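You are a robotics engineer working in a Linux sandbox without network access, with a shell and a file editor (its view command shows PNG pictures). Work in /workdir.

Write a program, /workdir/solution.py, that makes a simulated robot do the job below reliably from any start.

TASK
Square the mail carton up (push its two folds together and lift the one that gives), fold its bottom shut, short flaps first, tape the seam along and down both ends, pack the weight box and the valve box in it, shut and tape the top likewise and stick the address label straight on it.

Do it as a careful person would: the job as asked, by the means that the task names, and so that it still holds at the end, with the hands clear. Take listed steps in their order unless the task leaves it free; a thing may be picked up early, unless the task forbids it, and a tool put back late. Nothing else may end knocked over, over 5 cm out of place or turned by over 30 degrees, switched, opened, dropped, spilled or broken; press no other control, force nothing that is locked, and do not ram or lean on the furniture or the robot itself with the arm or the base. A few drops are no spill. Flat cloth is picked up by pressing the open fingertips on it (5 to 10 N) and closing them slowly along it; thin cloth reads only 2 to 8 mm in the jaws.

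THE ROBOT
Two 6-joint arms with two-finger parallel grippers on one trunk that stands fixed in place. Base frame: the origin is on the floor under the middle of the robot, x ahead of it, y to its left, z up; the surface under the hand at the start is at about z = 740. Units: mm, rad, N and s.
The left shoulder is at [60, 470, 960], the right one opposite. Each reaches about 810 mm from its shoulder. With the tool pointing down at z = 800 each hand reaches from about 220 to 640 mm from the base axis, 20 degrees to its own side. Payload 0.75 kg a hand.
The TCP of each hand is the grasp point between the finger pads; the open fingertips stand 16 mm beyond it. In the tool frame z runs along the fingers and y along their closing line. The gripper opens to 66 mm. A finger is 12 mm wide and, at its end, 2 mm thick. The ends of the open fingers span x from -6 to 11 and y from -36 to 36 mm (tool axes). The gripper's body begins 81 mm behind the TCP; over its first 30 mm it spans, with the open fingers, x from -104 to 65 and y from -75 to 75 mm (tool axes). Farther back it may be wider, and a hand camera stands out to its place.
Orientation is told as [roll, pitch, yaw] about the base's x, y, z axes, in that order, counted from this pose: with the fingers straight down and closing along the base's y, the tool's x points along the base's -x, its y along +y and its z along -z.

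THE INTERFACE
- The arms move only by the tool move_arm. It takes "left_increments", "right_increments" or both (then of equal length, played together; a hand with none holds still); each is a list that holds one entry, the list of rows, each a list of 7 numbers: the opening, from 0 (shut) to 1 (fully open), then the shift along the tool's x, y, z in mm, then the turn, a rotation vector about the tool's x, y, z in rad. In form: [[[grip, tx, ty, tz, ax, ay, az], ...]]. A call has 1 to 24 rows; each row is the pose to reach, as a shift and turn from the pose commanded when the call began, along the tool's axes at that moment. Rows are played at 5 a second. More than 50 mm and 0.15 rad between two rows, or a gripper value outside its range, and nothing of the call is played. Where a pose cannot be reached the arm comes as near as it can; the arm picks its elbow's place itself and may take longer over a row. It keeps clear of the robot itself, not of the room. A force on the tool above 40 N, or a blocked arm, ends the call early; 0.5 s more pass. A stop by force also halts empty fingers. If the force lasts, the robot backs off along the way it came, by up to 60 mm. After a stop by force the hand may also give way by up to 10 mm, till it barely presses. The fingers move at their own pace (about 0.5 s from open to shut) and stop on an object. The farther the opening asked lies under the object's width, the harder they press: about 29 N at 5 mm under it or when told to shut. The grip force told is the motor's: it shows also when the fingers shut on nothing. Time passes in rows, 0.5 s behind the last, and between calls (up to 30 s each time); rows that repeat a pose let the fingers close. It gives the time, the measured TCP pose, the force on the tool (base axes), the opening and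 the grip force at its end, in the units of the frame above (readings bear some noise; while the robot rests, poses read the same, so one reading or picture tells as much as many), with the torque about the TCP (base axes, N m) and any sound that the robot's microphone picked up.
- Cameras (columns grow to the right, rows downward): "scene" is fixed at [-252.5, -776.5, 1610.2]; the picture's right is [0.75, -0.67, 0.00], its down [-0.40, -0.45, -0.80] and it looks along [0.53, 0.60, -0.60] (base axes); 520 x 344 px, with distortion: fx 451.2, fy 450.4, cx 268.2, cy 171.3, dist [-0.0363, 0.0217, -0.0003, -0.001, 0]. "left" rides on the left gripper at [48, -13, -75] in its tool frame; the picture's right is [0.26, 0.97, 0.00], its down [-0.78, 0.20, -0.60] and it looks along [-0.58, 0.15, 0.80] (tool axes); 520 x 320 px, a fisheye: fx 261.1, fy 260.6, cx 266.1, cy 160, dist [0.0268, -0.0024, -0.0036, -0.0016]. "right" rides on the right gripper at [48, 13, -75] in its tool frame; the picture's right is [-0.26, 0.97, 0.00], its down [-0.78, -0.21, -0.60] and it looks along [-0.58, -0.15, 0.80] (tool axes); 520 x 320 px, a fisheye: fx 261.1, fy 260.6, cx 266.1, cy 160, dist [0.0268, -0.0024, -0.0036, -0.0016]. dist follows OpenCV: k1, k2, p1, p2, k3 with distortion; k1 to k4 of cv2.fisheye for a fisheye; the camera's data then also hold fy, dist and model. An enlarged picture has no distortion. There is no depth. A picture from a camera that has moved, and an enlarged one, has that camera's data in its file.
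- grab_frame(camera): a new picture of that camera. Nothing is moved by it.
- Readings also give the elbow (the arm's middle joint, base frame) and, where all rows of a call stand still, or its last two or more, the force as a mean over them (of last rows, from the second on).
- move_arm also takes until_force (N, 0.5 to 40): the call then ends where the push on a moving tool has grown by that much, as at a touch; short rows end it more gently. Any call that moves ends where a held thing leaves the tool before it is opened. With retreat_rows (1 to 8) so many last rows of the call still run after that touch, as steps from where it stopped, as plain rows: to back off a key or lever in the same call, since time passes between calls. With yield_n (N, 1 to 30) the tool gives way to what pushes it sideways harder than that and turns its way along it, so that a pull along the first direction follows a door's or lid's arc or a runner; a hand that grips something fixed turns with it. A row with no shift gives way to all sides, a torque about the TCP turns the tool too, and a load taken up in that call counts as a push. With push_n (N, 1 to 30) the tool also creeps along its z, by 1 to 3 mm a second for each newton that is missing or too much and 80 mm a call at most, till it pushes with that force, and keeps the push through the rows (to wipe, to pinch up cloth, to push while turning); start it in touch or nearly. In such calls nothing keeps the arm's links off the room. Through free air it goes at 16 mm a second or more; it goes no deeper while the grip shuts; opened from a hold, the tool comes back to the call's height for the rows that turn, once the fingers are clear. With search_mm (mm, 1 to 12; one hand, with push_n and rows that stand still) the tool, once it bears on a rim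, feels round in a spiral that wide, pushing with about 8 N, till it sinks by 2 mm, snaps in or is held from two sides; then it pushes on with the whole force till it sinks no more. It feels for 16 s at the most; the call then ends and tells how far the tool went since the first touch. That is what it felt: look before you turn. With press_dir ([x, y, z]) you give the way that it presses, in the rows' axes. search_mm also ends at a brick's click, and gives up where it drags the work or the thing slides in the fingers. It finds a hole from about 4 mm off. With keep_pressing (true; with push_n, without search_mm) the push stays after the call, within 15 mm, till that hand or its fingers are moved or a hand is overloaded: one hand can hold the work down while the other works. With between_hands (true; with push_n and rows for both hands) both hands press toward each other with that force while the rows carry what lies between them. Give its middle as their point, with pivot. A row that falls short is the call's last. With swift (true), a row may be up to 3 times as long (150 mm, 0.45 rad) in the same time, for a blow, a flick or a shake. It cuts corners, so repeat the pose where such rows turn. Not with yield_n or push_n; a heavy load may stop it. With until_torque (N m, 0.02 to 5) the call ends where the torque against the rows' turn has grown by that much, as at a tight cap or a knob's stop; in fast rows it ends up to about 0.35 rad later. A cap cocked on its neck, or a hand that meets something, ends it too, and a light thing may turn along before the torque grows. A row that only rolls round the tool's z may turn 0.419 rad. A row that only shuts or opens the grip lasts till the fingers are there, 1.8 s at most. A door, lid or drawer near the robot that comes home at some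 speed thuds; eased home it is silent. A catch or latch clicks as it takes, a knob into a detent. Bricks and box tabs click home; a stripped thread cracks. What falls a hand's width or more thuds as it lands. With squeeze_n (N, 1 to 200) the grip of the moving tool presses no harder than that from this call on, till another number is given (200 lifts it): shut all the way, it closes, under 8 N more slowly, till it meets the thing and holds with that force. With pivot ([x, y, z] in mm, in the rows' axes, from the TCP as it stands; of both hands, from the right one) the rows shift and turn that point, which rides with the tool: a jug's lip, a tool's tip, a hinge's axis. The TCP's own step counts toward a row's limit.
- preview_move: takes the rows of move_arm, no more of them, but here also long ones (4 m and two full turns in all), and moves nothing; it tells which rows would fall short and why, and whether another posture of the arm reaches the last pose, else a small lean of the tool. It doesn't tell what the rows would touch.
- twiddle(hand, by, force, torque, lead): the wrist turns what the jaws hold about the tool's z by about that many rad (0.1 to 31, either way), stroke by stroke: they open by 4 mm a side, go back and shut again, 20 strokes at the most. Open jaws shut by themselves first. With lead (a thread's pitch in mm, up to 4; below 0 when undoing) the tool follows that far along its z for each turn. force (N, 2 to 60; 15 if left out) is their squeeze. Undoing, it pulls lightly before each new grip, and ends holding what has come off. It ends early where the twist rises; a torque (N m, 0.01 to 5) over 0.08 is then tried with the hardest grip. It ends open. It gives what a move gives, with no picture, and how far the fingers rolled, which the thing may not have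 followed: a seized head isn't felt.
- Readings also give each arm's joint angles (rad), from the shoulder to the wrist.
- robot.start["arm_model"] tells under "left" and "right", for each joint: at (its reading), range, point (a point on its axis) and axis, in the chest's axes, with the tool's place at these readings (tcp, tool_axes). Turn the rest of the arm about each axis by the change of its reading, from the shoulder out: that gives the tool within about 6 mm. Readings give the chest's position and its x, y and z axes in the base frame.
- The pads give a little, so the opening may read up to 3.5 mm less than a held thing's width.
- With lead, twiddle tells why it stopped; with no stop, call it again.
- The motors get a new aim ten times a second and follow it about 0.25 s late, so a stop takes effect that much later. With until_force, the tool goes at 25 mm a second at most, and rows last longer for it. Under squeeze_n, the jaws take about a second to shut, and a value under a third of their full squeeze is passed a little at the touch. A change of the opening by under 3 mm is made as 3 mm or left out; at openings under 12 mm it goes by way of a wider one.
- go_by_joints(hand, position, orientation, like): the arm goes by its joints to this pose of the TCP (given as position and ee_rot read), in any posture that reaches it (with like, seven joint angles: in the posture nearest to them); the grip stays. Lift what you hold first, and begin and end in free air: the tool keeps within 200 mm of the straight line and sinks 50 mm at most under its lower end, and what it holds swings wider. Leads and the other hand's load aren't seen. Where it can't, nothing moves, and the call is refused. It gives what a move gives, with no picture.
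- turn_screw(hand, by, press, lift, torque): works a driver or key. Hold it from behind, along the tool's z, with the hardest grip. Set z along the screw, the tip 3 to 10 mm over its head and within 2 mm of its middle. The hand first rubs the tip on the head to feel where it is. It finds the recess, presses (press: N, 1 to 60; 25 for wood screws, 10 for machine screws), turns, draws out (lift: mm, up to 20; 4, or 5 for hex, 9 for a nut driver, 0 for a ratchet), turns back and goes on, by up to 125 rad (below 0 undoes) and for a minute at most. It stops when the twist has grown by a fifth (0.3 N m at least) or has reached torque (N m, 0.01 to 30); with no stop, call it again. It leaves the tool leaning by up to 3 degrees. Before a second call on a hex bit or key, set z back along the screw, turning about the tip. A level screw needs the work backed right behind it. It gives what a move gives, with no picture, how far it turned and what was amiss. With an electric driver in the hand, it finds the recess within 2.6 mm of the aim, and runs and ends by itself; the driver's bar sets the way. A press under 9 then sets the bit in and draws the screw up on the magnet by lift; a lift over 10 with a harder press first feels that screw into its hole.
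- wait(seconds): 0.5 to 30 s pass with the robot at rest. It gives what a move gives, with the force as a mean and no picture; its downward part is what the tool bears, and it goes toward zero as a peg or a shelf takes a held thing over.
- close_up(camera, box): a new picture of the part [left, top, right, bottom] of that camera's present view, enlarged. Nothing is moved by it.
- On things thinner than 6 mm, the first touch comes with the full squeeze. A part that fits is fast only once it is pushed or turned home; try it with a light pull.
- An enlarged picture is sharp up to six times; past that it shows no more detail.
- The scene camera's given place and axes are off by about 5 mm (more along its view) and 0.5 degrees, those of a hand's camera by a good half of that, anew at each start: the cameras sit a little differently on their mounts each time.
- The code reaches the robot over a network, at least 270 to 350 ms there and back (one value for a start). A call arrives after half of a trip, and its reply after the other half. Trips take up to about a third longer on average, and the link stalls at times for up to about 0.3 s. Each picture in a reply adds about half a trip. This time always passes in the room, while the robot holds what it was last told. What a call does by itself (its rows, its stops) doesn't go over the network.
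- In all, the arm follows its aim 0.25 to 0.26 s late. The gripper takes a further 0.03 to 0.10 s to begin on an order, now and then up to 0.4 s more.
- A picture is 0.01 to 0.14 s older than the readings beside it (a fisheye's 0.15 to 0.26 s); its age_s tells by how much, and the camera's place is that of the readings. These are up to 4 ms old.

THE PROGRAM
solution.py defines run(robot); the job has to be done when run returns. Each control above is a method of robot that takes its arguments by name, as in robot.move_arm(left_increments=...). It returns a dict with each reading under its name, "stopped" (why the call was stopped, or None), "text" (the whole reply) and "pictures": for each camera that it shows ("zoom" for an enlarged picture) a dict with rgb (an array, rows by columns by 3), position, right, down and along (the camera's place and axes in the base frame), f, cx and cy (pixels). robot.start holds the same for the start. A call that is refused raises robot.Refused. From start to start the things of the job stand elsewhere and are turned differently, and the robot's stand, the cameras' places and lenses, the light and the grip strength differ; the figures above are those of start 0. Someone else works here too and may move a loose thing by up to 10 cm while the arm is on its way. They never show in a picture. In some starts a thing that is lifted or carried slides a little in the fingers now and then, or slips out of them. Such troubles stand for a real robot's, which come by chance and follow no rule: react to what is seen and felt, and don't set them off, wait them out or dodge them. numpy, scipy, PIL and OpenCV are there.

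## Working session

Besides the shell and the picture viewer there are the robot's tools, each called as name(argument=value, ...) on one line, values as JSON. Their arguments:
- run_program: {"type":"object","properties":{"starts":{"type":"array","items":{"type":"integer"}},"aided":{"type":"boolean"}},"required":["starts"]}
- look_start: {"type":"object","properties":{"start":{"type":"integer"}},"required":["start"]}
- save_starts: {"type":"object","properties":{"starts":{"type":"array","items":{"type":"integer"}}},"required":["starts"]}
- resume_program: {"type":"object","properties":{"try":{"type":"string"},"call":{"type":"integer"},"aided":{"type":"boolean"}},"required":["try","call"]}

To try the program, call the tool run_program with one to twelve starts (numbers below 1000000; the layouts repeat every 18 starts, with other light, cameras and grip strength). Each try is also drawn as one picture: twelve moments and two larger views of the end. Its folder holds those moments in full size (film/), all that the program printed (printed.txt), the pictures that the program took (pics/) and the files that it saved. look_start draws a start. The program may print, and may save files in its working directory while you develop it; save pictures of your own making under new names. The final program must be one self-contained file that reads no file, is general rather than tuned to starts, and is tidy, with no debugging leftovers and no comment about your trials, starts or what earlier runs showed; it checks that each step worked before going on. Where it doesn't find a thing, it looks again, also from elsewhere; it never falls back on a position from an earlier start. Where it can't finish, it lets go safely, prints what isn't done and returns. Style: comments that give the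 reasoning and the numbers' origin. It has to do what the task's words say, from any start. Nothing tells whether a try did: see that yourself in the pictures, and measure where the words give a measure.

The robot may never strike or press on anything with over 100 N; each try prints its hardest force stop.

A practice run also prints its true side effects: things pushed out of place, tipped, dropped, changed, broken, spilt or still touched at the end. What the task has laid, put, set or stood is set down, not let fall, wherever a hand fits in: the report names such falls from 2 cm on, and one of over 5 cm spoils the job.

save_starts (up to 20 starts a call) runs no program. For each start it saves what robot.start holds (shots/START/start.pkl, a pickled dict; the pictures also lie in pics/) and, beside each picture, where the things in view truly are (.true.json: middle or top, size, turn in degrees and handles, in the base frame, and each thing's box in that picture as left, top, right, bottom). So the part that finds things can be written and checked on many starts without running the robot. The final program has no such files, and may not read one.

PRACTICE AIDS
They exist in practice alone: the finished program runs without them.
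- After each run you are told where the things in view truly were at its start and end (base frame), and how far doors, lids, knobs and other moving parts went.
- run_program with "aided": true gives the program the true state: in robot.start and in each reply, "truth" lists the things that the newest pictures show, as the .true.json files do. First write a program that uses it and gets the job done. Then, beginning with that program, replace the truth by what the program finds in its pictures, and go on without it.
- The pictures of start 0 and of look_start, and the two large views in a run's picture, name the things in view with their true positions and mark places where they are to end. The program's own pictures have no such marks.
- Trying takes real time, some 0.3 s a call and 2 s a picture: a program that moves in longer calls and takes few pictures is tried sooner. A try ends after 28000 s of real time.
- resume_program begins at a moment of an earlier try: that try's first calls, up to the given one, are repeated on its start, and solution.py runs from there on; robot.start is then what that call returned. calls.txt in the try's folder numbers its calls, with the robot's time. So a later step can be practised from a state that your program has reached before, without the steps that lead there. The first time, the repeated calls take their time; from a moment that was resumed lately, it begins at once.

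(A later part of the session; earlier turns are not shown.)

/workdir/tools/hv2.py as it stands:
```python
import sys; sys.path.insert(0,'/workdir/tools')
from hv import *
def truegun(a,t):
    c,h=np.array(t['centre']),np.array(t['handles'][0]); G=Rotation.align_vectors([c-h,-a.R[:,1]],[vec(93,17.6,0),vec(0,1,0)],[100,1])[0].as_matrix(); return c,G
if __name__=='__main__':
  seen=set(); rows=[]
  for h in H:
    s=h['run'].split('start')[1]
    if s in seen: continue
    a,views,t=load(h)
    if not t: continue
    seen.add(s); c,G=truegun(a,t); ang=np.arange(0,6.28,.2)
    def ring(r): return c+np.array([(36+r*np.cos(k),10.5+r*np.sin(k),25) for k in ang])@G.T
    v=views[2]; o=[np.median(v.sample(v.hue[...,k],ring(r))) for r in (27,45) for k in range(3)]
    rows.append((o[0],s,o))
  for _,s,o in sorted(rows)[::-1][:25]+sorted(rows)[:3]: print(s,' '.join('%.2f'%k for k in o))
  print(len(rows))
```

run_program(starts=[117,120,122,123,124,125,126,127,128,130,132,136], aided=true)

```text
start 117: the program ran to its end; ended at 1530 s after 637 calls; force stops 0; side effects: none; picture: runs/098_start117/film.png
truly, at the start (base frame, mm): mail carton middle [372.0, -240.0, 742.0], turned -91.0 degrees; weight box middle [263.0, 119.0, 758.0], turned -79.0 degrees; mail carton inside top [327.0, -240.0, 828.0], turned -91.0 degrees; valve box middle [293.0, -25.0, 760.0], turned 91.0 degrees; address label middle [487.0, 9.0, 815.0], turned -58.0 degrees; mail carton back top flap middle [464.0, -411.0, 752.0], turned to 0.0 degrees (shut 90.0, open 0.0); mail carton right top flap middle [460.0, -446.0, 745.0], turned to -0.0 degrees (shut 90.0, open 0.0); mail carton back wall middle [370.0, -410.0, 752.0], turned to 178.0 degrees (shut 90.0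, open 0.0); mail carton front top flap middle [466.0, -241.0, 742.0], turned to 0.0 degrees (shut 90.0, open 0.0); mail carton right wall middle [370.0, -445.0, 745.0], turned to 2.0 degrees (shut 90.0, open 0.0); mail carton left top flap middle [462.0, -206.0, 749.0], turned to 0.0 degrees (shut 90.0, open 0.0); mail carton left wall middle [372.0, -205.0, 749.0], turned to 2.0 degrees (shut 90.0, open 0.0); mail carton back bottom flap middle [276.0, -409.0, 752.0], turned to 0.0 degrees (shut 90.0, open 0.0); leaflet middle [726.0, -311.0, 873.0], turned -107.0 degrees; mail carton right bottom flap middle [280.0, -444.0, 745.0], turned to -0.0 degrees (shut 90.0, open 0.0); mail carton front bottom flap middle [278.0, -239.0, 742.0], turned to 0.0 degrees (shut 90.0, open 0.0)
truly, at the end (base frame, mm): mail carton middle [479.0, -169.0, 792.0], turned -63.0 degrees; address label middle [364.0, -230.0, 846.0], turned -153.0 degrees; red tape gun middle [470.0, -687.0, 769.0], turned 17.0 degrees; mail carton right top flap middle [438.0, -280.0, 837.0], turned to 93.4 degrees (shut 90.0, open 0.0); mail carton right wall middle [458.0, -318.0, 792.0], turned to 89.3 degrees (shut 90.0, open 0.0); mail carton back top flap middle [364.0, -231.0, 843.0], turned to 90.4 degrees (shut 90.0, open 0.0); mail carton back wall middle [325.0, -251.0, 792.0], turned to 90.7 degrees (shut 90.0, open 0.0); mail carton front top flap middle [440.0, -189.0, 843.0], turned to 90.3 degrees (shut 90.0, open 0.0)
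truly, parts that move: mail carton back top flap turns from 90 (shut) to 0 (open) degrees: 0 at the start, -43.7 to 90.5 on the way, 90.4 at the end; mail carton right top flap turns from 90 (shut) to 0 (open) degrees: -0 at the start, -0 to 153.2 on the way, 93.4 at the end; mail carton back wall turns from 90 (shut) to 0 (open) degrees: 178 at the start, 45.5 to 178 on the way, 90.7 at the end; mail carton front top flap turns from 90 (shut) to 0 (open) degrees: 0 at the start, -42.2 to 90.4 on the way, 90.3 at the end; mail carton right wall turns from 90 (shut) to 0 (open) degrees: 2 at the start, 2 to 134.5 on the way, 89.3 at the end; mail carton left top flap turns from 90 (shut) to 0 (open) degrees: 0 at the start, 0 to 146.9 on the way, 91.5 at the end; mail carton left wall turns from 90 (shut) to 0 (open) degrees: 2 at the start, 2 to 134.5 on the way, 89.3 at the end; mail carton back bottom flap turns from 90 (shut) to 0 (open) degrees: 0 at the start, 0 to 90.5 on the way, 90 at the end

start 120: the program ran to its end; ended at 1468 s after 633 calls; force stops 0; side effects: none; picture: runs/098_start120/film.png
truly, at the start (base frame, mm): mail carton middle [464.0, -117.0, 742.0], turned -92.0 degrees; weight box middle [445.0, 105.0, 758.0], turned -110.0 degrees; mail carton inside top [419.0, -115.0, 828.0], turned -92.0 degrees; valve box middle [322.0, 81.0, 760.0], turned -76.0 degrees; address label middle [576.0, 208.0, 815.0], turned -75.0 degrees; mail carton front bottom flap middle [370.0, -114.0, 742.0], turned to 0.0 degrees (shut 90.0, open 0.0); mail carton left bottom flap middle [375.0, -79.0, 749.0], turned to 0.0 degrees (shut 90.0, open 0.0); label feeder middle [602.0, 215.0, 777.0], turned -75.0 degrees; mail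 carton back bottom flap middle [365.0, -284.0, 752.0], turned to 0.0 degrees (shut 90.0, open 0.0); mail carton left wall middle [465.0, -82.0, 749.0], turned to 2.0 degrees (shut 90.0, open 0.0); mail carton right bottom flap middle [367.0, -319.0, 745.0], turned to -0.0 degrees (shut 90.0, open 0.0); mail carton back wall middle [458.0, -286.0, 752.0], turned to 178.0 degrees (shut 90.0, open 0.0); mail carton right wall middle [457.0, -322.0, 745.0], turned to 2.0 degrees (shut 90.0, open 0.0); mail carton left top flap middle [555.0, -84.0, 749.0], turned to 0.0 degrees (shut 90.0, open 0.0); mail carton front top flap middle [557.0, -120.0, 742.0], turned to 0.0 degrees (shut 90.0, open 0.0); mail carton back top flap middle [552.0, -289.0, 752.0], turned to 0.0 degrees (shut 90.0, open 0.0)
truly, at the end (base frame, mm): mail carton middle [496.0, -151.0, 792.0], turned -63.0 degrees; address label middle [457.0, -172.0, 845.0], turned -154.0 degrees; red tape gun middle [464.0, -530.0, 769.0], turned 20.0 degrees; mail carton right top flap middle [454.0, -263.0, 837.0], turned to 92.9 degrees (shut 90.0, open 0.0); mail carton right wall middle [475.0, -301.0, 792.0], turned to 88.3 degrees (shut 90.0, open 0.0); mail carton back top flap middle [382.0, -214.0, 843.0], turned to 90.3 degrees (shut 90.0, open 0.0); mail carton back wall middle [344.0, -233.0, 792.0], turned to 91.7 degrees (shut 90.0, open 0.0); label feeder middle [602.0, 215.0, 777.0], turned -75.0 degrees
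truly, parts that move: mail carton front bottom flap turns from 90 (shut) to 0 (open) degrees: 0 at the start, 0 to 90.4 on the way, 90.1 at the end; mail carton left bottom flap turns from 90 (shut) to 0 (open) degrees: 0 at the start, 0 to 147.6 on the way, 89.7 at the end; mail carton back bottom flap turns from 90 (shut) to 0 (open) degrees: 0 at the start, 0 to 90.4 on the way, 90 at the end; mail carton left wall turns from 90 (shut) to 0 (open) degrees: 2 at the start, 2 to 133.9 on the way, 88.3 at the end; mail carton right bottom flap turns from 90 (shut) to 0 (open) degrees: -0 at the start, -0.1 to 153.2 on the way, 89.8 at the end; mail carton back wall turns from 90 (shut) to 0 (open) degrees: 178 at the start, 46.1 to 178 on the way, 91.7 at the end; mail carton right wall turns from 90 (shut) to 0 (open) degrees: 2 at the start, 2 to 133.9 on the way, 88.3 at the end; mail carton left top flap turns from 90 (shut) to 0 (open) degrees: 0 at the start, 0 to 147.3 on the way, 90.3 at the end
Trouble: the valve box has moved.

start 122: the program ran to its end; ended at 1455 s after 629 calls; force stops 0; side effects: none; picture: runs/098_start122/film.png
truly, at the start (base frame, mm): mail carton middle [474.0, -75.0, 742.0], turned -88.0 degrees; weight box middle [413.0, 220.0, 758.0], turned -70.0 degrees; mail carton inside top [429.0, -77.0, 828.0], turned -88.0 degrees; valve box middle [265.0, 31.0, 760.0], turned -89.0 degrees; address label middle [541.0, 166.0, 815.0], turned -106.0 degrees; label feeder middle [566.0, 159.0, 777.0], turned -106.0 degrees; mail carton left bottom flap middle [382.0, -43.0, 749.0], turned to 0.0 degrees (shut 90.0, open 0.0); mail carton left wall middle [472.0, -40.0, 749.0], turned to 2.0 degrees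 (shut 90.0, open 0.0); mail carton left top flap middle [562.0, -36.0, 749.0], turned to 0.0 degrees (shut 90.0, open 0.0); mail carton front bottom flap middle [380.0, -79.0, 742.0], turned to 0.0 degrees (shut 90.0, open 0.0); mail carton back bottom flap middle [387.0, -248.0, 752.0], turned to 0.0 degrees (shut 90.0, open 0.0); mail carton front top flap middle [568.0, -71.0, 742.0], turned to 0.0 degrees (shut 90.0, open 0.0); mail carton right bottom flap middle [393.0, -283.0, 745.0], turned to -0.0 degrees (shut 90.0, open 0.0); mail carton back wall middle [481.0, -244.0, 752.0], turned to 178.0 degrees (shut 90.0, open 0.0); mail carton right wall middle [482.0, -280.0, 745.0], turned to 2.0 degrees (shut 90.0, open 0.0)
truly, at the end (base frame, mm): mail carton middle [495.0, -157.0, 792.0], turned -62.0 degrees; address label middle [456.0, -177.0, 845.0], turned -152.0 degrees; red tape gun middle [497.0, -429.0, 769.0], turned -8.0 degrees; mail carton right top flap middle [455.0, -268.0, 837.0], turned to 93.5 degrees (shut 90.0, open 0.0); mail carton right wall middle [475.0, -306.0, 792.0], turned to 89.8 degrees (shut 90.0, open 0.0); mail carton back top flap middle [380.0, -218.0, 843.0], turned to 90.4 degrees (shut 90.0, open 0.0); mail carton back wall middle [342.0, -239.0, 792.0], turned to 90.2 degrees (shut 90.0, open 0.0); label feeder middle [566.0, 159.0, 777.0], turned -106.0 degrees
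truly, parts that move: mail carton left bottom flap turns from 90 (shut) to 0 (open) degrees: 0 at the start, 0 to 147.6 on the way, 89.7 at the end; mail carton left wall turns from 90 (shut) to 0 (open) degrees: 2 at the start, 2 to 134 on the way, 89.8 at the end; mail carton left top flap turns from 90 (shut) to 0 (open) degrees: 0 at the start, 0 to 147.7 on the way, 92.8 at the end; mail carton front bottom flap turns from 90 (shut) to 0 (open) degrees: 0 at the start, 0 to 90.5 on the way, 90 at the end; mail carton back bottom flap turns from 90 (shut) to 0 (open) degrees: 0 at the start, 0 to 90.5 on the way, 90 at the end; mail carton front top flap turns from 90 (shut) to 0 (open) degrees: 0 at the start, -43.4 to 90.5 on the way, 90.4 at the end; mail carton right bottom flap turns from 90 (shut) to 0 (open) degrees: -0 at the start, -0 to 153.2 on the way, 89.7 at the end; mail carton back wall turns from 90 (shut) to 0 (open) degrees: 178 at the start, 46 to 178 on the way, 90.2 at the end

start 123: the program ran to its end; ended at 1648 s after 720 calls; force stops 0; side effects: none; picture: runs/098_start123/film.png
truly, at the start (base frame, mm): mail carton middle [440.0, -15.0, 742.0], turned -90.0 degrees; weight box middle [448.0, 301.0, 758.0], turned 141.0 degrees; mail carton inside top [395.0, -15.0, 828.0], turned -90.0 degrees; valve box middle [328.0, 313.0, 760.0], turned 105.0 degrees; address label middle [565.0, 230.0, 815.0], turned -90.0 degrees; label feeder middle [591.0, 230.0, 777.0], turned -90.0 degrees; mail carton left bottom flap middle [350.0, 20.0, 749.0], turned to 0.0 degrees (shut 90.0, open 0.0); mail carton front bottom flap middle [346.0, -15.0, 742.0], turned to 0.0 degrees (shut 90.0, open 0.0); mail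 carton back bottom flap middle [346.0, -185.0, 752.0], turned to 0.0 degrees (shut 90.0, open 0.0); mail carton left wall middle [440.0, 20.0, 749.0], turned to 2.0 degrees (shut 90.0, open 0.0); mail carton right bottom flap middle [350.0, -220.0, 745.0], turned to -0.0 degrees (shut 90.0, open 0.0); mail carton back wall middle [440.0, -185.0, 752.0], turned to 178.0 degrees (shut 90.0, open 0.0); mail carton right wall middle [440.0, -220.0, 745.0], turned to 2.0 degrees (shut 90.0, open 0.0); mail carton left top flap middle [530.0, 20.0, 749.0], turned to 0.0 degrees (shut 90.0, open 0.0); mail carton front top flap middle [534.0, -15.0, 742.0], turned to 0.0 degrees (shut 90.0, open 0.0); mail carton back top flap middle [534.0, -185.0, 752.0], turned to 0.0 degrees (shut 90.0, open 0.0)
truly, at the end (base frame, mm): mail carton middle [495.0, -157.0, 792.0], turned -62.0 degrees; address label middle [458.0, -177.0, 845.0], turned -152.0 degrees; red tape gun middle [419.0, -479.0, 769.0], turned 10.0 degrees; mail carton right top flap middle [455.0, -268.0, 837.0], turned to 93.1 degrees (shut 90.0, open 0.0); mail carton right wall middle [476.0, -306.0, 792.0], turned to 88.9 degrees (shut 90.0, open 0.0); mail carton back top flap middle [381.0, -220.0, 843.0], turned to 90.3 degrees (shut 90.0, open 0.0); mail carton back wall middle [343.0, -241.0, 792.0], turned to 91.1 degrees (shut 90.0, open 0.0); label feeder middle [591.0, 230.0, 777.0], turned -90.0 degrees
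truly, parts that move: mail carton left bottom flap turns from 90 (shut) to 0 (open) degrees: 0 at the start, 0 to 147 on the way, 89.7 at the end; mail carton front bottom flap turns from 90 (shut) to 0 (open) degrees: 0 at the start, 0 to 90.5 on the way, 90.1 at the end; mail carton back bottom flap turns from 90 (shut) to 0 (open) degrees: 0 at the start, 0 to 90.4 on the way, 90 at the end; mail carton left wall turns from 90 (shut) to 0 (open) degrees: 2 at the start, 2 to 130.9 on the way, 88.9 at the end; mail carton right bottom flap turns from 90 (shut) to 0 (open) degrees: -0 at the start, -0 to 152.8 on the way, 89.7 at the end; mail carton back wall turns from 90 (shut) to 0 (open) degrees: 178 at the start, 49.1 to 178 on the way, 91.1 at the end; mail carton right wall turns from 90 (shut) to 0 (open) degrees: 2 at the start, 2 to 130.9 on the way, 88.9 at the end; mail carton left top flap turns from 90 (shut) to 0 (open) degrees: 0 at the start, 0 to 146.9 on the way, 90.4 at the end
Trouble: an arm was stopped on its way.

start 124: the program ran to its end; ended at 1530 s after 662 calls; force stops 0; side effects: none; picture: runs/098_start124/film.png
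truly, at the start (base frame, mm): mail carton middle [447.0, -146.0, 742.0], turned -59.0 degrees; weight box middle [490.0, 116.0, 758.0], turned 75.0 degrees; mail carton inside top [409.0, -169.0, 828.0], turned -59.0 degrees; valve box middle [373.0, 102.0, 760.0], turned -76.0 degrees; address label middle [654.0, 144.0, 815.0], turned -92.0 degrees; mail carton left bottom flap middle [352.0, -162.0, 749.0], turned to 0.0 degrees (shut 90.0, open 0.0); mail carton front bottom flap middle [367.0, -194.0, 742.0], turned to 0.0 degrees (shut 90.0, open 0.0); mail carton left wall middle [429.0, -116.0, 749.0], turned to 2.0 degrees (shut 90.0, open 0.0); mail carton back bottom flap middle [454.0, -340.0, 752.0], turned to 0.0 degrees (shut 90.0, open 0.0); mail carton left top flap middle [506.0, -70.0, 749.0], turned to 0.0 degrees (shut 90.0, open 0.0); mail carton back wall middle [535.0, -292.0, 752.0], turned to 178.0 degrees (shut 90.0, open 0.0); mail carton front top flap middle [528.0, -98.0, 742.0], turned to 0.0 degrees (shut 90.0, open 0.0); mail carton right bottom flap middle [476.0, -368.0, 745.0], turned to -0.0 degrees (shut 90.0, open 0.0); mail carton right wall middle [553.0, -322.0, 745.0], turned to 2.0 degrees (shut 90.0, open 0.0); mail carton back top flap middle [615.0, -243.0, 752.0], turned to 0.0 degrees (shut 90.0, open 0.0); mail carton right top flap middle [630.0, -276.0, 745.0], turned to -0.0 degrees (shut 90.0, open 0.0)
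truly, at the end (base frame, mm): mail carton middle [499.0, -159.0, 792.0], turned -63.0 degrees; address label middle [383.0, -218.0, 846.0], turned -154.0 degrees; mail carton right top flap middle [457.0, -270.0, 837.0], turned to 93.1 degrees (shut 90.0, open 0.0); red tape gun middle [571.0, -548.0, 769.0], turned -18.0 degrees; mail carton right wall middle [477.0, -308.0, 792.0], turned to 89.3 degrees (shut 90.0, open 0.0); mail carton back top flap middle [383.0, -220.0, 843.0], turned to 90.4 degrees (shut 90.0, open 0.0); mail carton back wall middle [345.0, -240.0, 792.0], turned to 90.7 degrees (shut 90.0, open 0.0)
truly, parts that move: mail carton left bottom flap turns from 90 (shut) to 0 (open) degrees: 0 at the start, 0 to 147.1 on the way, 89.7 at the end; mail carton front bottom flap turns from 90 (shut) to 0 (open) degrees: 0 at the start, 0 to 90.5 on the way, 90 at the end; mail carton left wall turns from 90 (shut) to 0 (open) degrees: 2 at the start, 2 to 134.4 on the way, 89.3 at the end; mail carton back bottom flap turns from 90 (shut) to 0 (open) degrees: 0 at the start, -0.1 to 90.4 on the way, 90 at the end; mail carton left top flap turns from 90 (shut) to 0 (open) degrees: 0 at the start, 0 to 146.8 on the way, 91.9 at the end; mail carton back wall turns from 90 (shut) to 0 (open) degrees: 178 at the start, 45.6 to 178 on the way, 90.7 at the end; mail carton front top flap turns from 90 (shut) to 0 (open) degrees: 0 at the start, -41.7 to 90.5 on the way, 90.4 at the end; mail carton right bottom flap turns from 90 (shut) to 0 (open) degrees: -0 at the start, -0 to 153.1 on the way, 89.7 at the end
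Trouble: the weight box has moved.

start 125: the program ran to its end; ended at 1910 s after 806 calls; force stops 0; side effects: none; picture: runs/098_start125/film.png
truly, at the start (base frame, mm): mail carton middle [381.0, -145.0, 742.0], turned -53.0 degrees; weight box middle [376.0, 64.0, 758.0], turned 58.0 degrees; mail carton inside top [345.0, -172.0, 828.0], turned -53.0 degrees; valve box middle [257.0, 77.0, 760.0], turned 102.0 degrees; address label middle [541.0, 78.0, 815.0], turned -89.0 degrees; mail carton back wall middle [483.0, -281.0, 752.0], turned to 178.0 degrees (shut 90.0, open 0.0); mail carton back bottom flap middle [407.0, -337.0, 752.0], turned to 0.0 degrees (shut 90.0, open 0.0); mail carton back top flap middle [558.0, -226.0, 752.0], turned to 0.0 degrees (shut 90.0, open 0.0); mail carton front bottom flap middle [306.0, -201.0, 742.0], turned to 0.0 degrees (shut 90.0, open 0.0); mail carton left wall middle [360.0, -117.0, 749.0], turned to 2.0 degrees (shut 90.0, open 0.0); mail carton left bottom flap middle [288.0, -170.0, 749.0], turned to 0.0 degrees (shut 90.0, open 0.0); mail carton front top flap middle [457.0, -89.0, 742.0], turned to 0.0 degrees (shut 90.0, open 0.0); mail carton left top flap middle [433.0, -63.0, 749.0], turned to 0.0 degrees (shut 90.0, open 0.0); label feeder middle [567.0, 79.0, 777.0], turned -89.0 degrees; red tape gun middle [477.0, -543.0, 769.0], turned 37.0 degrees; leaflet middle [796.0, -254.0, 873.0], turned -82.0 degrees
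truly, at the end (base frame, mm): mail carton middle [494.0, -159.0, 792.0], turned -64.0 degrees; address label middle [456.0, -179.0, 845.0], turned -154.0 degrees; red tape gun middle [490.0, -543.0, 769.0], turned 38.0 degrees; mail carton right top flap middle [450.0, -271.0, 837.0], turned to 92.6 degrees (shut 90.0, open 0.0); mail carton right wall middle [470.0, -309.0, 792.0], turned to 87.9 degrees (shut 90.0, open 0.0); mail carton back top flap middle [379.0, -221.0, 843.0], turned to 90.3 degrees (shut 90.0, open 0.0); mail carton back wall middle [341.0, -240.0, 792.0], turned to 92.1 degrees (shut 90.0, open 0.0)
truly, parts that move: mail carton back wall turns from 90 (shut) to 0 (open) degrees: 178 at the start, 45.3 to 178 on the way, 92.1 at the end; mail carton back bottom flap turns from 90 (shut) to 0 (open) degrees: 0 at the start, -0.2 to 90.4 on the way, 90 at the end; mail carton back top flap turns from 90 (shut) to 0 (open) degrees: 0 at the start, -42 to 90.4 on the way, 90.3 at the end; mail carton front bottom flap turns from 90 (shut) to 0 (open) degrees: 0 at the start, 0 to 90.5 on the way, 90 at the end; mail carton left wall turns from 90 (shut) to 0 (open) degrees: 2 at the start, 2 to 134.7 on the way, 87.9 at the end; mail carton left bottom flap turns from 90 (shut) to 0 (open) degrees: 0 at the start, 0 to 147.2 on the way, 89.7 at the end; mail carton front top flap turns from 90 (shut) to 0 (open) degrees: 0 at the start, -42.5 to 90.3 on the way, 90.3 at the end; mail carton left top flap turns from 90 (shut) to 0 (open) degrees: 0 at the start, 0 to 146.6 on the way, 90 at the end
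Trouble: the carton did not slide along.
Trouble: the tape gun is not to be seen in the hand.

start 126: the program ran to its end; ended at 1455 s after 613 calls; force stops 0; side effects: none; picture: runs/098_start126/film.png
truly, at the start (base frame, mm): mail carton middle [361.0, -46.0, 742.0], turned -85.0 degrees; weight box middle [398.0, 185.0, 758.0], turned 102.0 degrees; mail carton inside top [316.0, -50.0, 828.0], turned -85.0 degrees; valve box middle [276.0, 158.0, 760.0], turned -118.0 degrees; address label middle [548.0, 103.0, 815.0], turned -57.0 degrees; mail carton front bottom flap middle [267.0, -54.0, 742.0], turned to 0.0 degrees (shut 90.0, open 0.0); mail carton left bottom flap middle [268.0, -19.0, 749.0], turned to 0.0 degrees (shut 90.0, open 0.0); mail carton back bottom flap middle [280.0, -223.0, 752.0], turned to 0.0 degrees (shut 90.0, open 0.0); mail carton left wall middle [358.0, -11.0, 749.0], turned to 2.0 degrees (shut 90.0, open 0.0); mail carton back wall middle [374.0, -216.0, 752.0], turned to 178.0 degrees (shut 90.0, open 0.0); mail carton left top flap middle [447.0, -4.0, 749.0], turned to 0.0 degrees (shut 90.0, open 0.0); mail carton front top flap middle [454.0, -39.0, 742.0], turned to 0.0 degrees (shut 90.0, open 0.0); mail carton back top flap middle [468.0, -208.0, 752.0], turned to 0.0 degrees (shut 90.0, open 0.0); label feeder middle [570.0, 117.0, 777.0], turned -57.0 degrees
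truly, at the end (base frame, mm): mail carton middle [479.0, -168.0, 792.0], turned -65.0 degrees; address label middle [364.0, -217.0, 845.0], turned -156.0 degrees; red tape gun middle [464.0, -501.0, 769.0], turned 22.0 degrees; mail carton right top flap middle [433.0, -275.0, 837.0], turned to 93.0 degrees (shut 90.0, open 0.0); mail carton right wall middle [451.0, -315.0, 792.0], turned to 90.5 degrees (shut 90.0, open 0.0); mail carton back top flap middle [360.0, -222.0, 843.0], turned to 90.4 degrees (shut 90.0, open 0.0); mail carton back wall middle [321.0, -240.0, 792.0], turned to 89.5 degrees (shut 90.0, open 0.0); mail carton front top flap middle [440.0, -186.0, 843.0], turned to 90.4 degrees (shut 90.0, open 0.0)
truly, parts that move: mail carton front bottom flap turns from 90 (shut) to 0 (open) degrees: 0 at the start, 0 to 90.5 on the way, 90 at the end; mail carton left bottom flap turns from 90 (shut) to 0 (open) degrees: 0 at the start, 0 to 147.1 on the way, 89.7 at the end; mail carton back bottom flap turns from 90 (shut) to 0 (open) degrees: 0 at the start, -0.1 to 90.5 on the way, 90 at the end; mail carton left wall turns from 90 (shut) to 0 (open) degrees: 2 at the start, 2 to 134 on the way, 90.5 at the end; mail carton back wall turns from 90 (shut) to 0 (open) degrees: 178 at the start, 46 to 178 on the way, 89.5 at the end; mail carton left top flap turns from 90 (shut) to 0 (open) degrees: 0 at the start, 0 to 146.4 on the way, 91.6 at the end; mail carton front top flap turns from 90 (shut) to 0 (open) degrees: 0 at the start, -44 to 90.4 on the way, 90.4 at the end; mail carton back top flap turns from 90 (shut) to 0 (open) degrees: 0 at the start, -41.2 to 90.5 on the way, 90.4 at the end

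start 127: the program ran to its end; ended at 1240 s after 519 calls; force stops 0; side effects: none; picture: runs/098_start127/film.png
truly, at the start (base frame, mm): mail carton middle [390.0, -115.0, 742.0], turned -90.0 degrees; weight box middle [392.0, 224.0, 758.0], turned 154.0 degrees; mail carton inside top [345.0, -115.0, 828.0], turned -90.0 degrees; valve box middle [342.0, 80.0, 760.0], turned 106.0 degrees; address label middle [515.0, 130.0, 815.0], turned -90.0 degrees; label feeder middle [541.0, 130.0, 777.0], turned -90.0 degrees; mail carton left bottom flap middle [300.0, -80.0, 749.0], turned to 0.0 degrees (shut 90.0, open 0.0); mail carton left wall middle [390.0, -80.0, 749.0], turned to 2.0 degrees (shut 90.0, open 0.0); mail carton front bottom flap middle [296.0, -115.0, 742.0], turned to 0.0 degrees (shut 90.0, open 0.0); mail carton back bottom flap middle [296.0, -285.0, 752.0], turned to 0.0 degrees (shut 90.0, open 0.0); mail carton back wall middle [390.0, -285.0, 752.0], turned to 178.0 degrees (shut 90.0, open 0.0); mail carton left top flap middle [480.0, -80.0, 749.0], turned to 0.0 degrees (shut 90.0, open 0.0); mail carton front top flap middle [484.0, -115.0, 742.0], turned to 0.0 degrees (shut 90.0, open 0.0); mail carton back top flap middle [484.0, -285.0, 752.0], turned to 0.0 degrees (shut 90.0, open 0.0)
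truly, at the end (base frame, mm): mail carton middle [324.0, -247.0, 876.0], turned -62.0 degrees; weight box middle [366.0, 262.0, 758.0], turned -180.0 degrees; mail carton inside top [401.0, -206.0, 921.0], turned -62.0 degrees; valve box middle [271.0, 396.0, 760.0], turned 90.0 degrees; address label middle [515.0, 130.0, 815.0], turned -90.0 degrees; red tape gun middle [409.0, -576.0, 769.0], turned 8.0 degrees; mail carton right wall middle [459.0, -314.0, 876.0], turned to 89.2 degrees (shut 90.0, open 0.0); mail carton right bottom flap middle [439.0, -276.0, 921.0], turned to 93.2 degrees (shut 90.0, open 0.0); mail carton front bottom flap middle [355.0, -231.0, 953.0], turned to 53.5 degrees (shut 90.0, open 0.0); mail carton right top flap middle [459.0, -315.0, 787.0], turned to 0.0 degrees (shut 90.0, open 0.0); mail carton back bottom flap middle [448.0, -183.0, 953.0], turned to 53.5 degrees (shut 90.0, open 0.0); mail carton front top flap middle [325.0, -247.0, 783.0], turned to 0.8 degrees (shut 90.0, open 0.0); mail carton left bottom flap middle [364.0, -138.0, 924.0], turned to 89.5 degrees (shut 90.0, open 0.0)
truly, parts that move: mail carton left bottom flap turns from 90 (shut) to 0 (open) degrees: 0 at the start, 0 to 147.2 on the way, 89.5 at the end; mail carton left wall turns from 90 (shut) to 0 (open) degrees: 2 at the start, 2 to 133.4 on the way, 89.2 at the end; mail carton front bottom flap turns from 90 (shut) to 0 (open) degrees: 0 at the start, 0 to 90.4 on the way, 53.5 at the end; mail carton back bottom flap turns from 90 (shut) to 0 (open) degrees: 0 at the start, 0 to 90.4 on the way, 53.5 at the end; mail carton back wall turns from 90 (shut) to 0 (open) degrees: 178 at the start, 46.6 to 178 on the way, 90.8 at the end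; mail carton left top flap turns from 90 (shut) to 0 (open) degrees: 0 at the start, 0 to 0 on the way, -0 at the end; mail carton front top flap turns from 90 (shut) to 0 (open) degrees: 0 at the start, 0 to 1 on the way, 0.8 at the end; mail carton back top flap turns from 90 (shut) to 0 (open) degrees: 0 at the start, -0.4 to 0.4 on the way, 0.1 at the end
Trouble: the tape gun is not to be seen in the hand.
Trouble: the tape gun is not to be seen in the hand.
Trouble: the tape gun is not to be seen in the hand.
Trouble: the tape gun is not to be seen in the hand.
Trouble: the tape gun is not to be seen in the hand.

start 128: the program ran to its end; ended at 1490 s after 634 calls; force stops 0; side effects: none; picture: runs/098_start128/film.png
truly, at the start (base frame, mm): mail carton middle [390.0, -115.0, 742.0], turned -90.0 degrees; weight box middle [400.0, 64.0, 758.0], turned 26.0 degrees; mail carton inside top [345.0, -115.0, 828.0], turned -90.0 degrees; valve box middle [287.0, 93.0, 760.0], turned -92.0 degrees; address label middle [515.0, 130.0, 815.0], turned -90.0 degrees; mail carton back wall middle [390.0, -285.0, 752.0], turned to 178.0 degrees (shut 90.0, open 0.0); mail carton back bottom flap middle [296.0, -285.0, 752.0], turned to 0.0 degrees (shut 90.0, open 0.0); mail carton right wall middle [390.0, -320.0, 745.0], turned to 2.0 degrees (shut 90.0, open 0.0); mail carton right bottom flap middle [300.0, -320.0, 745.0], turned to -0.0 degrees (shut 90.0, open 0.0); mail carton front bottom flap middle [296.0, -115.0, 742.0], turned to 0.0 degrees (shut 90.0, open 0.0); mail carton back top flap middle [484.0, -285.0, 752.0], turned to 0.0 degrees (shut 90.0, open 0.0); mail carton left wall middle [390.0, -80.0, 749.0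], turned to 2.0 degrees (shut 90.0, open 0.0); mail carton left bottom flap middle [300.0, -80.0, 749.0], turned to 0.0 degrees (shut 90.0, open 0.0); label feeder middle [541.0, 130.0, 777.0], turned -90.0 degrees; mail carton right top flap middle [480.0, -320.0, 745.0], turned to -0.0 degrees (shut 90.0, open 0.0); mail carton front top flap middle [484.0, -115.0, 742.0], turned to 0.0 degrees (shut 90.0, open 0.0)
truly, at the end (base frame, mm): mail carton middle [491.0, -151.0, 792.0], turned -61.0 degrees; address label middle [455.0, -170.0, 845.0], turned -152.0 degrees; red tape gun middle [371.0, -559.0, 769.0], turned 9.0 degrees; mail carton right top flap middle [453.0, -262.0, 837.0], turned to 93.2 degrees (shut 90.0, open 0.0); mail carton right wall middle [473.0, -300.0, 792.0], turned to 89.9 degrees (shut 90.0, open 0.0); mail carton back top flap middle [377.0, -214.0, 843.0], turned to 90.4 degrees (shut 90.0, open 0.0); mail carton back wall middle [339.0, -235.0, 792.0], turned to 90.1 degrees (shut 90.0, open 0.0)
truly, parts that move: mail carton back wall turns from 90 (shut) to 0 (open) degrees: 178 at the start, 46.3 to 178 on the way, 90.1 at the end; mail carton back bottom flap turns from 90 (shut) to 0 (open) degrees: 0 at the start, 0 to 90.7 on the way, 90 at the end; mail carton right wall turns from 90 (shut) to 0 (open) degrees: 2 at the start, 2 to 133.7 on the way, 89.9 at the end; mail carton right bottom flap turns from 90 (shut) to 0 (open) degrees: -0 at the start, -0 to 153.3 on the way, 89.8 at the end; mail carton front bottom flap turns from 90 (shut) to 0 (open) degrees: 0 at the start, 0 to 90.7 on the way, 90 at the end; mail carton back top flap turns from 90 (shut) to 0 (open) degrees: 0 at the start, -43.3 to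 90.5 on the way, 90.4 at the end; mail carton left wall turns from 90 (shut) to 0 (open) degrees: 2 at the start, 2 to 133.7 on the way, 89.9 at the end; mail carton left bottom flap turns from 90 (shut) to 0 (open) degrees: 0 at the start, 0 to 146.8 on the way, 89.7 at the end
Trouble: the weight box has moved.

start 130: the program ran to its end; ended at 1716 s after 732 calls; force stops 0; side effects: none; picture: runs/098_start130/film.png
truly, at the start (base frame, mm): mail carton middle [490.0, -65.0, 742.0], turned -90.0 degrees; weight box middle [406.0, 116.0, 758.0], turned 19.0 degrees; mail carton inside top [445.0, -65.0, 828.0], turned -90.0 degrees; valve box middle [373.0, 236.0, 760.0], turned -99.0 degrees; address label middle [615.0, 180.0, 815.0], turned -90.0 degrees; mail carton front bottom flap middle [396.0, -65.0, 742.0], turned to 0.0 degrees (shut 90.0, open 0.0); mail carton left bottom flap middle [400.0, -30.0, 749.0], turned to 0.0 degrees (shut 90.0, open 0.0); mail carton back bottom flap middle [396.0, -235.0, 752.0], turned to 0.0 degrees (shut 90.0, open 0.0); mail carton left wall middle [490.0, -30.0, 749.0], turned to 2.0 degrees (shut 90.0, open 0.0); mail carton back wall middle [490.0, -235.0, 752.0], turned to 178.0 degrees (shut 90.0, open 0.0); mail carton front top flap middle [584.0, -65.0, 742.0], turned to 0.0 degrees (shut 90.0, open 0.0); mail carton left top flap middle [580.0, -30.0, 749.0], turned to 0.0 degrees (shut 90.0, open 0.0); mail carton back top flap middle [584.0, -235.0, 752.0], turned to 0.0 degrees (shut 90.0, open 0.0); label feeder middle [641.0, 180.0, 777.0], turned -90.0 degrees; red tape gun middle [464.0, -506.0, 769.0], turned 10.0 degrees
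truly, at the end (base frame, mm): mail carton middle [494.0, -152.0, 792.0], turned -62.0 degrees; address label middle [376.0, -212.0, 845.0], turned -152.0 degrees; red tape gun middle [476.0, -511.0, 769.0], turned 9.0 degrees; mail carton right top flap middle [455.0, -263.0, 837.0], turned to 93.2 degrees (shut 90.0, open 0.0); mail carton right wall middle [475.0, -301.0, 792.0], turned to 89.1 degrees (shut 90.0, open 0.0); mail carton back top flap middle [380.0, -215.0, 843.0], turned to 90.4 degrees (shut 90.0, open 0.0); mail carton back wall middle [342.0, -236.0, 792.0], turned to 90.9 degrees (shut 90.0, open 0.0)
truly, parts that move: mail carton front bottom flap turns from 90 (shut) to 0 (open) degrees: 0 at the start, 0 to 90.4 on the way, 90 at the end; mail carton left bottom flap turns from 90 (shut) to 0 (open) degrees: 0 at the start, 0 to 147 on the way, 89.7 at the end; mail carton back bottom flap turns from 90 (shut) to 0 (open) degrees: 0 at the start, 0 to 90.4 on the way, 90 at the end; mail carton left wall turns from 90 (shut) to 0 (open) degrees: 2 at the start, 2 to 132.6 on the way, 89.1 at the end; mail carton back wall turns from 90 (shut) to 0 (open) degrees: 178 at the start, 47.4 to 178 on the way, 90.9 at the end; mail carton front top flap turns from 90 (shut) to 0 (open) degrees: 0 at the start, -42 to 90.4 on the way, 90.3 at the end; mail carton left top flap turns from 90 (shut) to 0 (open) degrees: 0 at the start, 0 to 147.1 on the way, 91.1 at the end; mail carton back top flap turns from 90 (shut) to 0 (open) degrees: 0 at the start, -43.7 to 90.4 on the way, 90.4 at the end
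Trouble: something moved during the survey.
Trouble: something moved during the survey.

start 132: the program ran to its end; ended at 1686 s after 705 calls; force stops 0; side effects: none; picture: runs/098_start132/film.png
truly, at the start (base frame, mm): mail carton middle [390.0, -215.0, 742.0], turned -90.0 degrees; weight box middle [355.0, 58.0, 758.0], turned 87.0 degrees; mail carton inside top [345.0, -215.0, 828.0], turned -90.0 degrees; valve box middle [280.0, 20.0, 760.0], turned -86.0 degrees; address label middle [515.0, 30.0, 815.0], turned -90.0 degrees; mail carton back wall middle [390.0, -385.0, 752.0], turned to 178.0 degrees (shut 90.0, open 0.0); mail carton back top flap middle [484.0, -385.0, 752.0], turned to 0.0 degrees (shut 90.0, open 0.0); mail carton back bottom flap middle [296.0, -385.0, 752.0], turned to 0.0 degrees (shut 90.0, open 0.0); mail carton left wall middle [390.0, -180.0, 749.0], turned to 2.0 degrees (shut 90.0, open 0.0); mail carton front top flap middle [484.0, -215.0, 742.0], turned to 0.0 degrees (shut 90.0, open 0.0); label feeder middle [541.0, 30.0, 777.0], turned -90.0 degrees; mail carton front bottom flap middle [296.0, -215.0, 742.0], turned to 0.0 degrees (shut 90.0, open 0.0); mail carton left top flap middle [480.0, -180.0, 749.0], turned to 0.0 degrees (shut 90.0, open 0.0); mail carton left bottom flap middle [300.0, -180.0, 749.0], turned to 0.0 degrees (shut 90.0, open 0.0); red tape gun middle [364.0, -656.0, 769.0], turned 10.0 degrees; leaflet middle [779.0, -300.0, 873.0], turned -90.0 degrees
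truly, at the end (base frame, mm): mail carton middle [486.0, -171.0, 792.0], turned -63.0 degrees; address label middle [369.0, -231.0, 845.0], turned -153.0 degrees; red tape gun middle [370.0, -658.0, 769.0], turned 9.0 degrees; mail carton right top flap middle [445.0, -285.0, 837.0], turned to 92.7 degrees (shut 90.0, open 0.0); mail carton right wall middle [466.0, -322.0, 792.0], turned to 87.8 degrees (shut 90.0, open 0.0); mail carton back top flap middle [373.0, -237.0, 843.0], turned to 90.3 degrees (shut 90.0, open 0.0); mail carton back wall middle [334.0, -256.0, 792.0], turned to 92.2 degrees (shut 90.0, open 0.0); mail carton front top flap middle [448.0, -191.0, 843.0], turned to 90.2 degrees (shut 90.0, open 0.0)
truly, parts that move: mail carton back wall turns from 90 (shut) to 0 (open) degrees: 178 at the start, 45.4 to 178 on the way, 92.2 at the end; mail carton back top flap turns from 90 (shut) to 0 (open) degrees: 0 at the start, -43.3 to 90.4 on the way, 90.3 at the end; mail carton back bottom flap turns from 90 (shut) to 0 (open) degrees: 0 at the start, 0 to 90.4 on the way, 90 at the end; mail carton left wall turns from 90 (shut) to 0 (open) degrees: 2 at the start, 2 to 134.6 on the way, 87.8 at the end; mail carton front top flap turns from 90 (shut) to 0 (open) degrees: 0 at the start, -41.9 to 90.3 on the way, 90.2 at the end; mail carton front bottom flap turns from 90 (shut) to 0 (open) degrees: 0 at the start, 0 to 90.3 on the way, 90 at the end; mail carton left top flap turns from 90 (shut) to 0 (open) degrees: 0 at the start, 0 to 146.6 on the way, 90 at the end; mail carton left bottom flap turns from 90 (shut) to 0 (open) degrees: 0 at the start, 0 to 147.7 on the way, 89.7 at the end
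Trouble: the tape gun is not to be seen in the hand.

start 136: the program ran to its end; ended at 1536 s after 660 calls; force stops 0; side effects: none; picture: runs/098_start136/film.png
truly, at the start (base frame, mm): mail carton middle [433.0, -191.0, 742.0], turned -112.0 degrees; weight box middle [363.0, 66.0, 758.0], turned 84.0 degrees; mail carton inside top [392.0, -174.0, 828.0], turned -112.0 degrees; valve box middle [259.0, -11.0, 760.0], turned -98.0 degrees; address label middle [487.0, 86.0, 815.0], turned -77.0 degrees; label feeder middle [512.0, 92.0, 777.0], turned -77.0 degrees; mail carton back wall middle [369.0, -348.0, 752.0], turned to 178.0 degrees (shut 90.0, open 0.0); mail carton back bottom flap middle [282.0, -312.0, 752.0], turned to 0.0 degrees (shut 90.0, open 0.0); mail carton right wall middle [355.0, -380.0, 745.0], turned to 2.0 degrees (shut 90.0, open 0.0); mail carton right bottom flap middle [272.0, -346.0, 745.0], turned to -0.0 degrees (shut 90.0, open 0.0); mail carton back top flap middle [455.0, -384.0, 752.0], turned to 0.0 degrees (shut 90.0, open 0.0); mail carton right top flap middle [438.0, -414.0, 745.0], turned to -0.0 degrees (shut 90.0, open 0.0); mail carton front bottom flap middle [347.0, -155.0, 742.0], turned to 0.0 degrees (shut 90.0, open 0.0); mail carton left bottom flap middle [364.0, -124.0, 749.0], turned to 0.0 degrees (shut 90.0, open 0.0); mail carton left wall middle [447.0, -158.0, 749.0], turned to 2.0 degrees (shut 90.0, open 0.0); mail carton front top flap middle [520.0, -226.0, 742.0], turned to 0.0 degrees (shut 90.0, open 0.0)
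truly, at the end (base frame, mm): mail carton middle [493.0, -150.0, 792.0], turned -62.0 degrees; address label middle [377.0, -209.0, 845.0], turned -154.0 degrees; red tape gun middle [428.0, -603.0, 769.0], turned 22.0 degrees; mail carton right top flap middle [452.0, -263.0, 837.0], turned to 92.7 degrees (shut 90.0, open 0.0); mail carton right wall middle [474.0, -301.0, 792.0], turned to 88.1 degrees (shut 90.0, open 0.0); mail carton back top flap middle [380.0, -216.0, 843.0], turned to 90.3 degrees (shut 90.0, open 0.0); mail carton back wall middle [341.0, -236.0, 792.0], turned to 91.9 degrees (shut 90.0, open 0.0)
truly, parts that move: mail carton back wall turns from 90 (shut) to 0 (open) degrees: 178 at the start, 45.7 to 178 on the way, 91.9 at the end; mail carton back bottom flap turns from 90 (shut) to 0 (open) degrees: 0 at the start, 0 to 90.4 on the way, 90 at the end; mail carton right wall turns from 90 (shut) to 0 (open) degrees: 2 at the start, 2 to 134.3 on the way, 88.1 at the end; mail carton right bottom flap turns from 90 (shut) to 0 (open) degrees: -0 at the start, -0.1 to 153 on the way, 89.7 at the end; mail carton back top flap turns from 90 (shut) to 0 (open) degrees: 0 at the start, -43.5 to 90.4 on the way, 90.3 at the end; mail carton right top flap turns from 90 (shut) to 0 (open) degrees: -0 at the start, -0 to 152.1 on the way, 92.7 at the end; mail carton front bottom flap turns from 90 (shut) to 0 (open) degrees: 0 at the start, 0 to 90.4 on the way, 90 at the end; mail carton left bottom flap turns from 90 (shut) to 0 (open) degrees: 0 at the start, 0 to 147 on the way, 89.7 at the end
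```

```bash
cd /workdir && ls && ls runs | tail -30 && wc -l src/*.py && cat tools/held.py tools/hv.py tools/hv3.py tools/hv4.py
```

```text
__pycache__
cal
cal.pkl
exp.py
final_093.py
keep
lib0.py
lib1.py
pics
runs
shots
solution.py
src
src_083
src_093
start0
steps.py
t.py
tools
095_start108
095_start121
095_start97
095_start98
095_start99
096_start102
097_start102
097_start109
097_start110
097_start111
097_start112
097_start113
097_start114
097_start115
097_start116
097_start117
097_start118
097_start119
098_start117
098_start120
098_start122
098_start123
098_start124
098_start125
098_start126
098_start127
098_start128
098_start130
098_start132
098_start136
   377 src/1_core.py
   309 src/2_see.py
   142 src/3_things.py
   430 src/4_paths.py
   164 src/5_plan.py
   216 src/6_look.py
   723 src/7_job.py
    83 src/dev.py
    10 src/exp.py
    60 src/hook.py
  2514 total
"""collects the views of every gun_held call of the aided dev runs -> /tmp/held.pkl"""
import sys,glob,pickle,re
out=[]
for d in sorted(glob.glob('/workdir/runs/0[89]*_start*')+glob.glob('/workdir/runs/1*_start*')):
    try: L=open(d+'/log.txt').read().split('\n')
    except: continue
    ns=[]
    for i,l in enumerate(L):
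        if l.startswith('@ held'):
            n=int(L[i-1].split()[0]); rolls=[]; res=None
            for m in L[i+1:]:
                r=re.search(r'ROLL\[([^\]]*)\] ax\[([^\]]*)\] est\[([^\]]*)\]',m)
                if r: rolls.append([[int(v) for v in g.split()] for g in r.groups()])
                if m.startswith(('@ tape lies','@ TROUBLE','=====')): res=m[:50]; break
            ns.append((n,rolls,res))
    if not ns: continue
    try: P={p['n']:p for p in pickle.load(open(d+'/views.pkl','rb'))}
    except Exception as e: continue
    for n,rolls,res in ns:
        if n-2 in P: out.append(dict(run=d.split('/')[-1],n=n,pics=[P[n-2],P[n-1],P[n]],rolls=rolls,res=res))
pickle.dump(out,open('/tmp/held.pkl','wb')); print(len(out))
import sys,pickle,glob
import numpy as np,cv2
exec(''.join(open(f).read() for f in sorted(glob.glob('/workdir/src/[1-7]_*.py'))))
np.set_printoptions(precision=1,suppress=True,linewidth=200); D=np.degrees
H=pickle.load(open('/tmp/held.pkl','rb'))
def load(h):
    arms={n:Arm(n) for n in SIDE}; st=Stand(); views=[]
    for p in h['pics']:
        for n,a in arms.items(): a.cal=p['cal'][n]; a.read(p['reply'])
        st.cal=p['cal']['scene']
        pic={**p['pic'],'rgb':cv2.imdecode(np.frombuffer(p['pic']['rgb'],np.uint8),1)}
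        v=View(pic,arms.get(p['cam'],st)); v.rgb=pic['rgb']; views.append(v)
    t=[p['truth'].get('red tape gun') for p in h['pics']]; t=[k for k in t if k]
    return arms['right'],views,(t[-1] if t else None)
def modelof(a):
    def model(x):
        o,ax=gun_in_hand(x); return [moved(GUN_RED,a.point(o),a.R@ax)]
    return model
def draw(views,bodies,z=2):
    ims=[]
    for v in views:
        im=cv2.resize(v.rgb,None,fx=z,fy=z,interpolation=cv2.INTER_CUBIC); eye,axes=v.place()
        for b,c in bodies:
            ray=edge_planes(b,eye,*silhouette(b,eye))[0]
            for u in v.pixels(eye+100*ray)[0]: cv2.circle(im,tuple(int(k) for k in (u+.5)*z),1,c,-1)
        r=v.outline('red')[0]
        if len(r):
            for u in v.pixels(eye+100*r@axes.T)[0]: cv2.circle(im,tuple(int(k) for k in (u+.5)*z),1,(255,255,255),-1)
        ims.append(im)
    return ims
if __name__=='__main__':
    h=[h for h in H if h['run']==sys.argv[1]][int(sys.argv[2])]
    a,views,t=load(h); m=modelof(a); f=fit(views,m,GUN_HELD,vec(0.03,8,1,3)); print(f)
    for v in views: print(len(v.outline('red')[0]),fit([v],m,GUN_HELD,vec(0.03,8,1,3)))
    ims=draw(views,[(m(GUN_HELD)[0],(0,0,255)),(m(f.x)[0],(0,255,0))],1.5)
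    W=max(i.shape[1] for i in ims); cv2.imwrite('/tmp/m.png',np.vstack([np.pad(i,((0,0),(0,W-i.shape[1]),(0,0))) for i in ims])[...,::-1])
import sys; sys.path.insert(0,'/workdir/tools')
from hv2 import *
def err(h,a,t,x):
    c,G=truegun(a,t); o,ax=gun_in_hand(x); d=c+G@ROLLER-a.point(o+ax@ROLLER)
    return (a.R@ax).T@d
masks={'old':lambda gr,bg,g:(gr<-.5)&(bg>-.3),
 'p28':lambda gr,bg,g:(gr<-.5)&(bg>-.3)|(gr<-.28)&(bg>-.11), 'p20':lambda gr,bg,g:(gr<-.5)&(bg>-.3)|(gr<-.22)&(bg>.35*gr),
 }
out=[]
for i,h in enumerate(H):
    a,views,t=load(h)
    if not t: continue
    m=modelof(a); r={}
    for k,f in masks.items():
        for v in views:
            v.mask['red']=f(*v.hue.transpose(2,0,1))&(v.hue[...,2]>.33); v.outlines={}
        F=fit(views,m,GUN_HELD,vec(0.03,8,1,3)); r[k]=(err(h,a,t,F.x),F.points,F.x,F.sigma)
    r['prior']=(err(h,a,t,GUN_HELD),0,GUN_HELD,0)
    out.append((i,h['run'],h['res'],r))
pickle.dump(out,open('/tmp/hv3.pkl','wb'))
for k in out[0][3]:
    E=np.array([o[3][k][0] for o in out]); print(k,'mean',E.mean(0),'sd',E.std(0),'max',np.abs(E-np.median(E,0)).max(0))
med=np.median([o[3]['old'][0] for o in out],0)
for o in sorted(out,key=lambda o:-max(np.linalg.norm(o[3][k][0]-med) for k in masks))[:22]:
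    print(o[0],o[1],*[f"{k} {o[3][k][0]} n{o[3][k][1]}" for k in o[3]],o[2])
import pickle,numpy as np
np.set_printoptions(precision=1,suppress=True,linewidth=200)
out=[o for o in pickle.load(open('/tmp/hv3.pkl','rb')) if o[1][:3]>='086' and o[0]!=193]
print(len(out),len({o[1].split('start')[1] for o in out}))
for k in out[0][3]:
    E=np.array([o[3][k][0] for o in out]); print(k,'mean',E.mean(0),'sd',E.std(0),'max',np.abs(E-np.median(E,0)).max(0))
ks=[k for k in out[0][3] if k!='prior']
for o in sorted(out,key=lambda o:-abs(o[3][ks[-1]][0][2]))[:14]:
    print(o[0],o[1],*[f"{k} {o[3][k][0]} n{o[3][k][1]} s{o[3][k][3][3]:.2f}" for k in ks],o[2][:25])
print()
for o in sorted(out,key=lambda o:-o[3][ks[-1]][3][3])[:14]:
    print(o[0],o[1],*[f"{k} {o[3][k][0]} n{o[3][k][1]} s{o[3][k][3][3]:.2f}" for k in ks],o[2][:25])
print()
for o in sorted(out,key=lambda o:-o[3]['old'][3][3])[:12]:
    print(o[0],o[1],*[f"{k} {o[3][k][0]} n{o[3][k][1]} s{o[3][k][3][3]:.2f}" for k in ks],o[2][:25])
```

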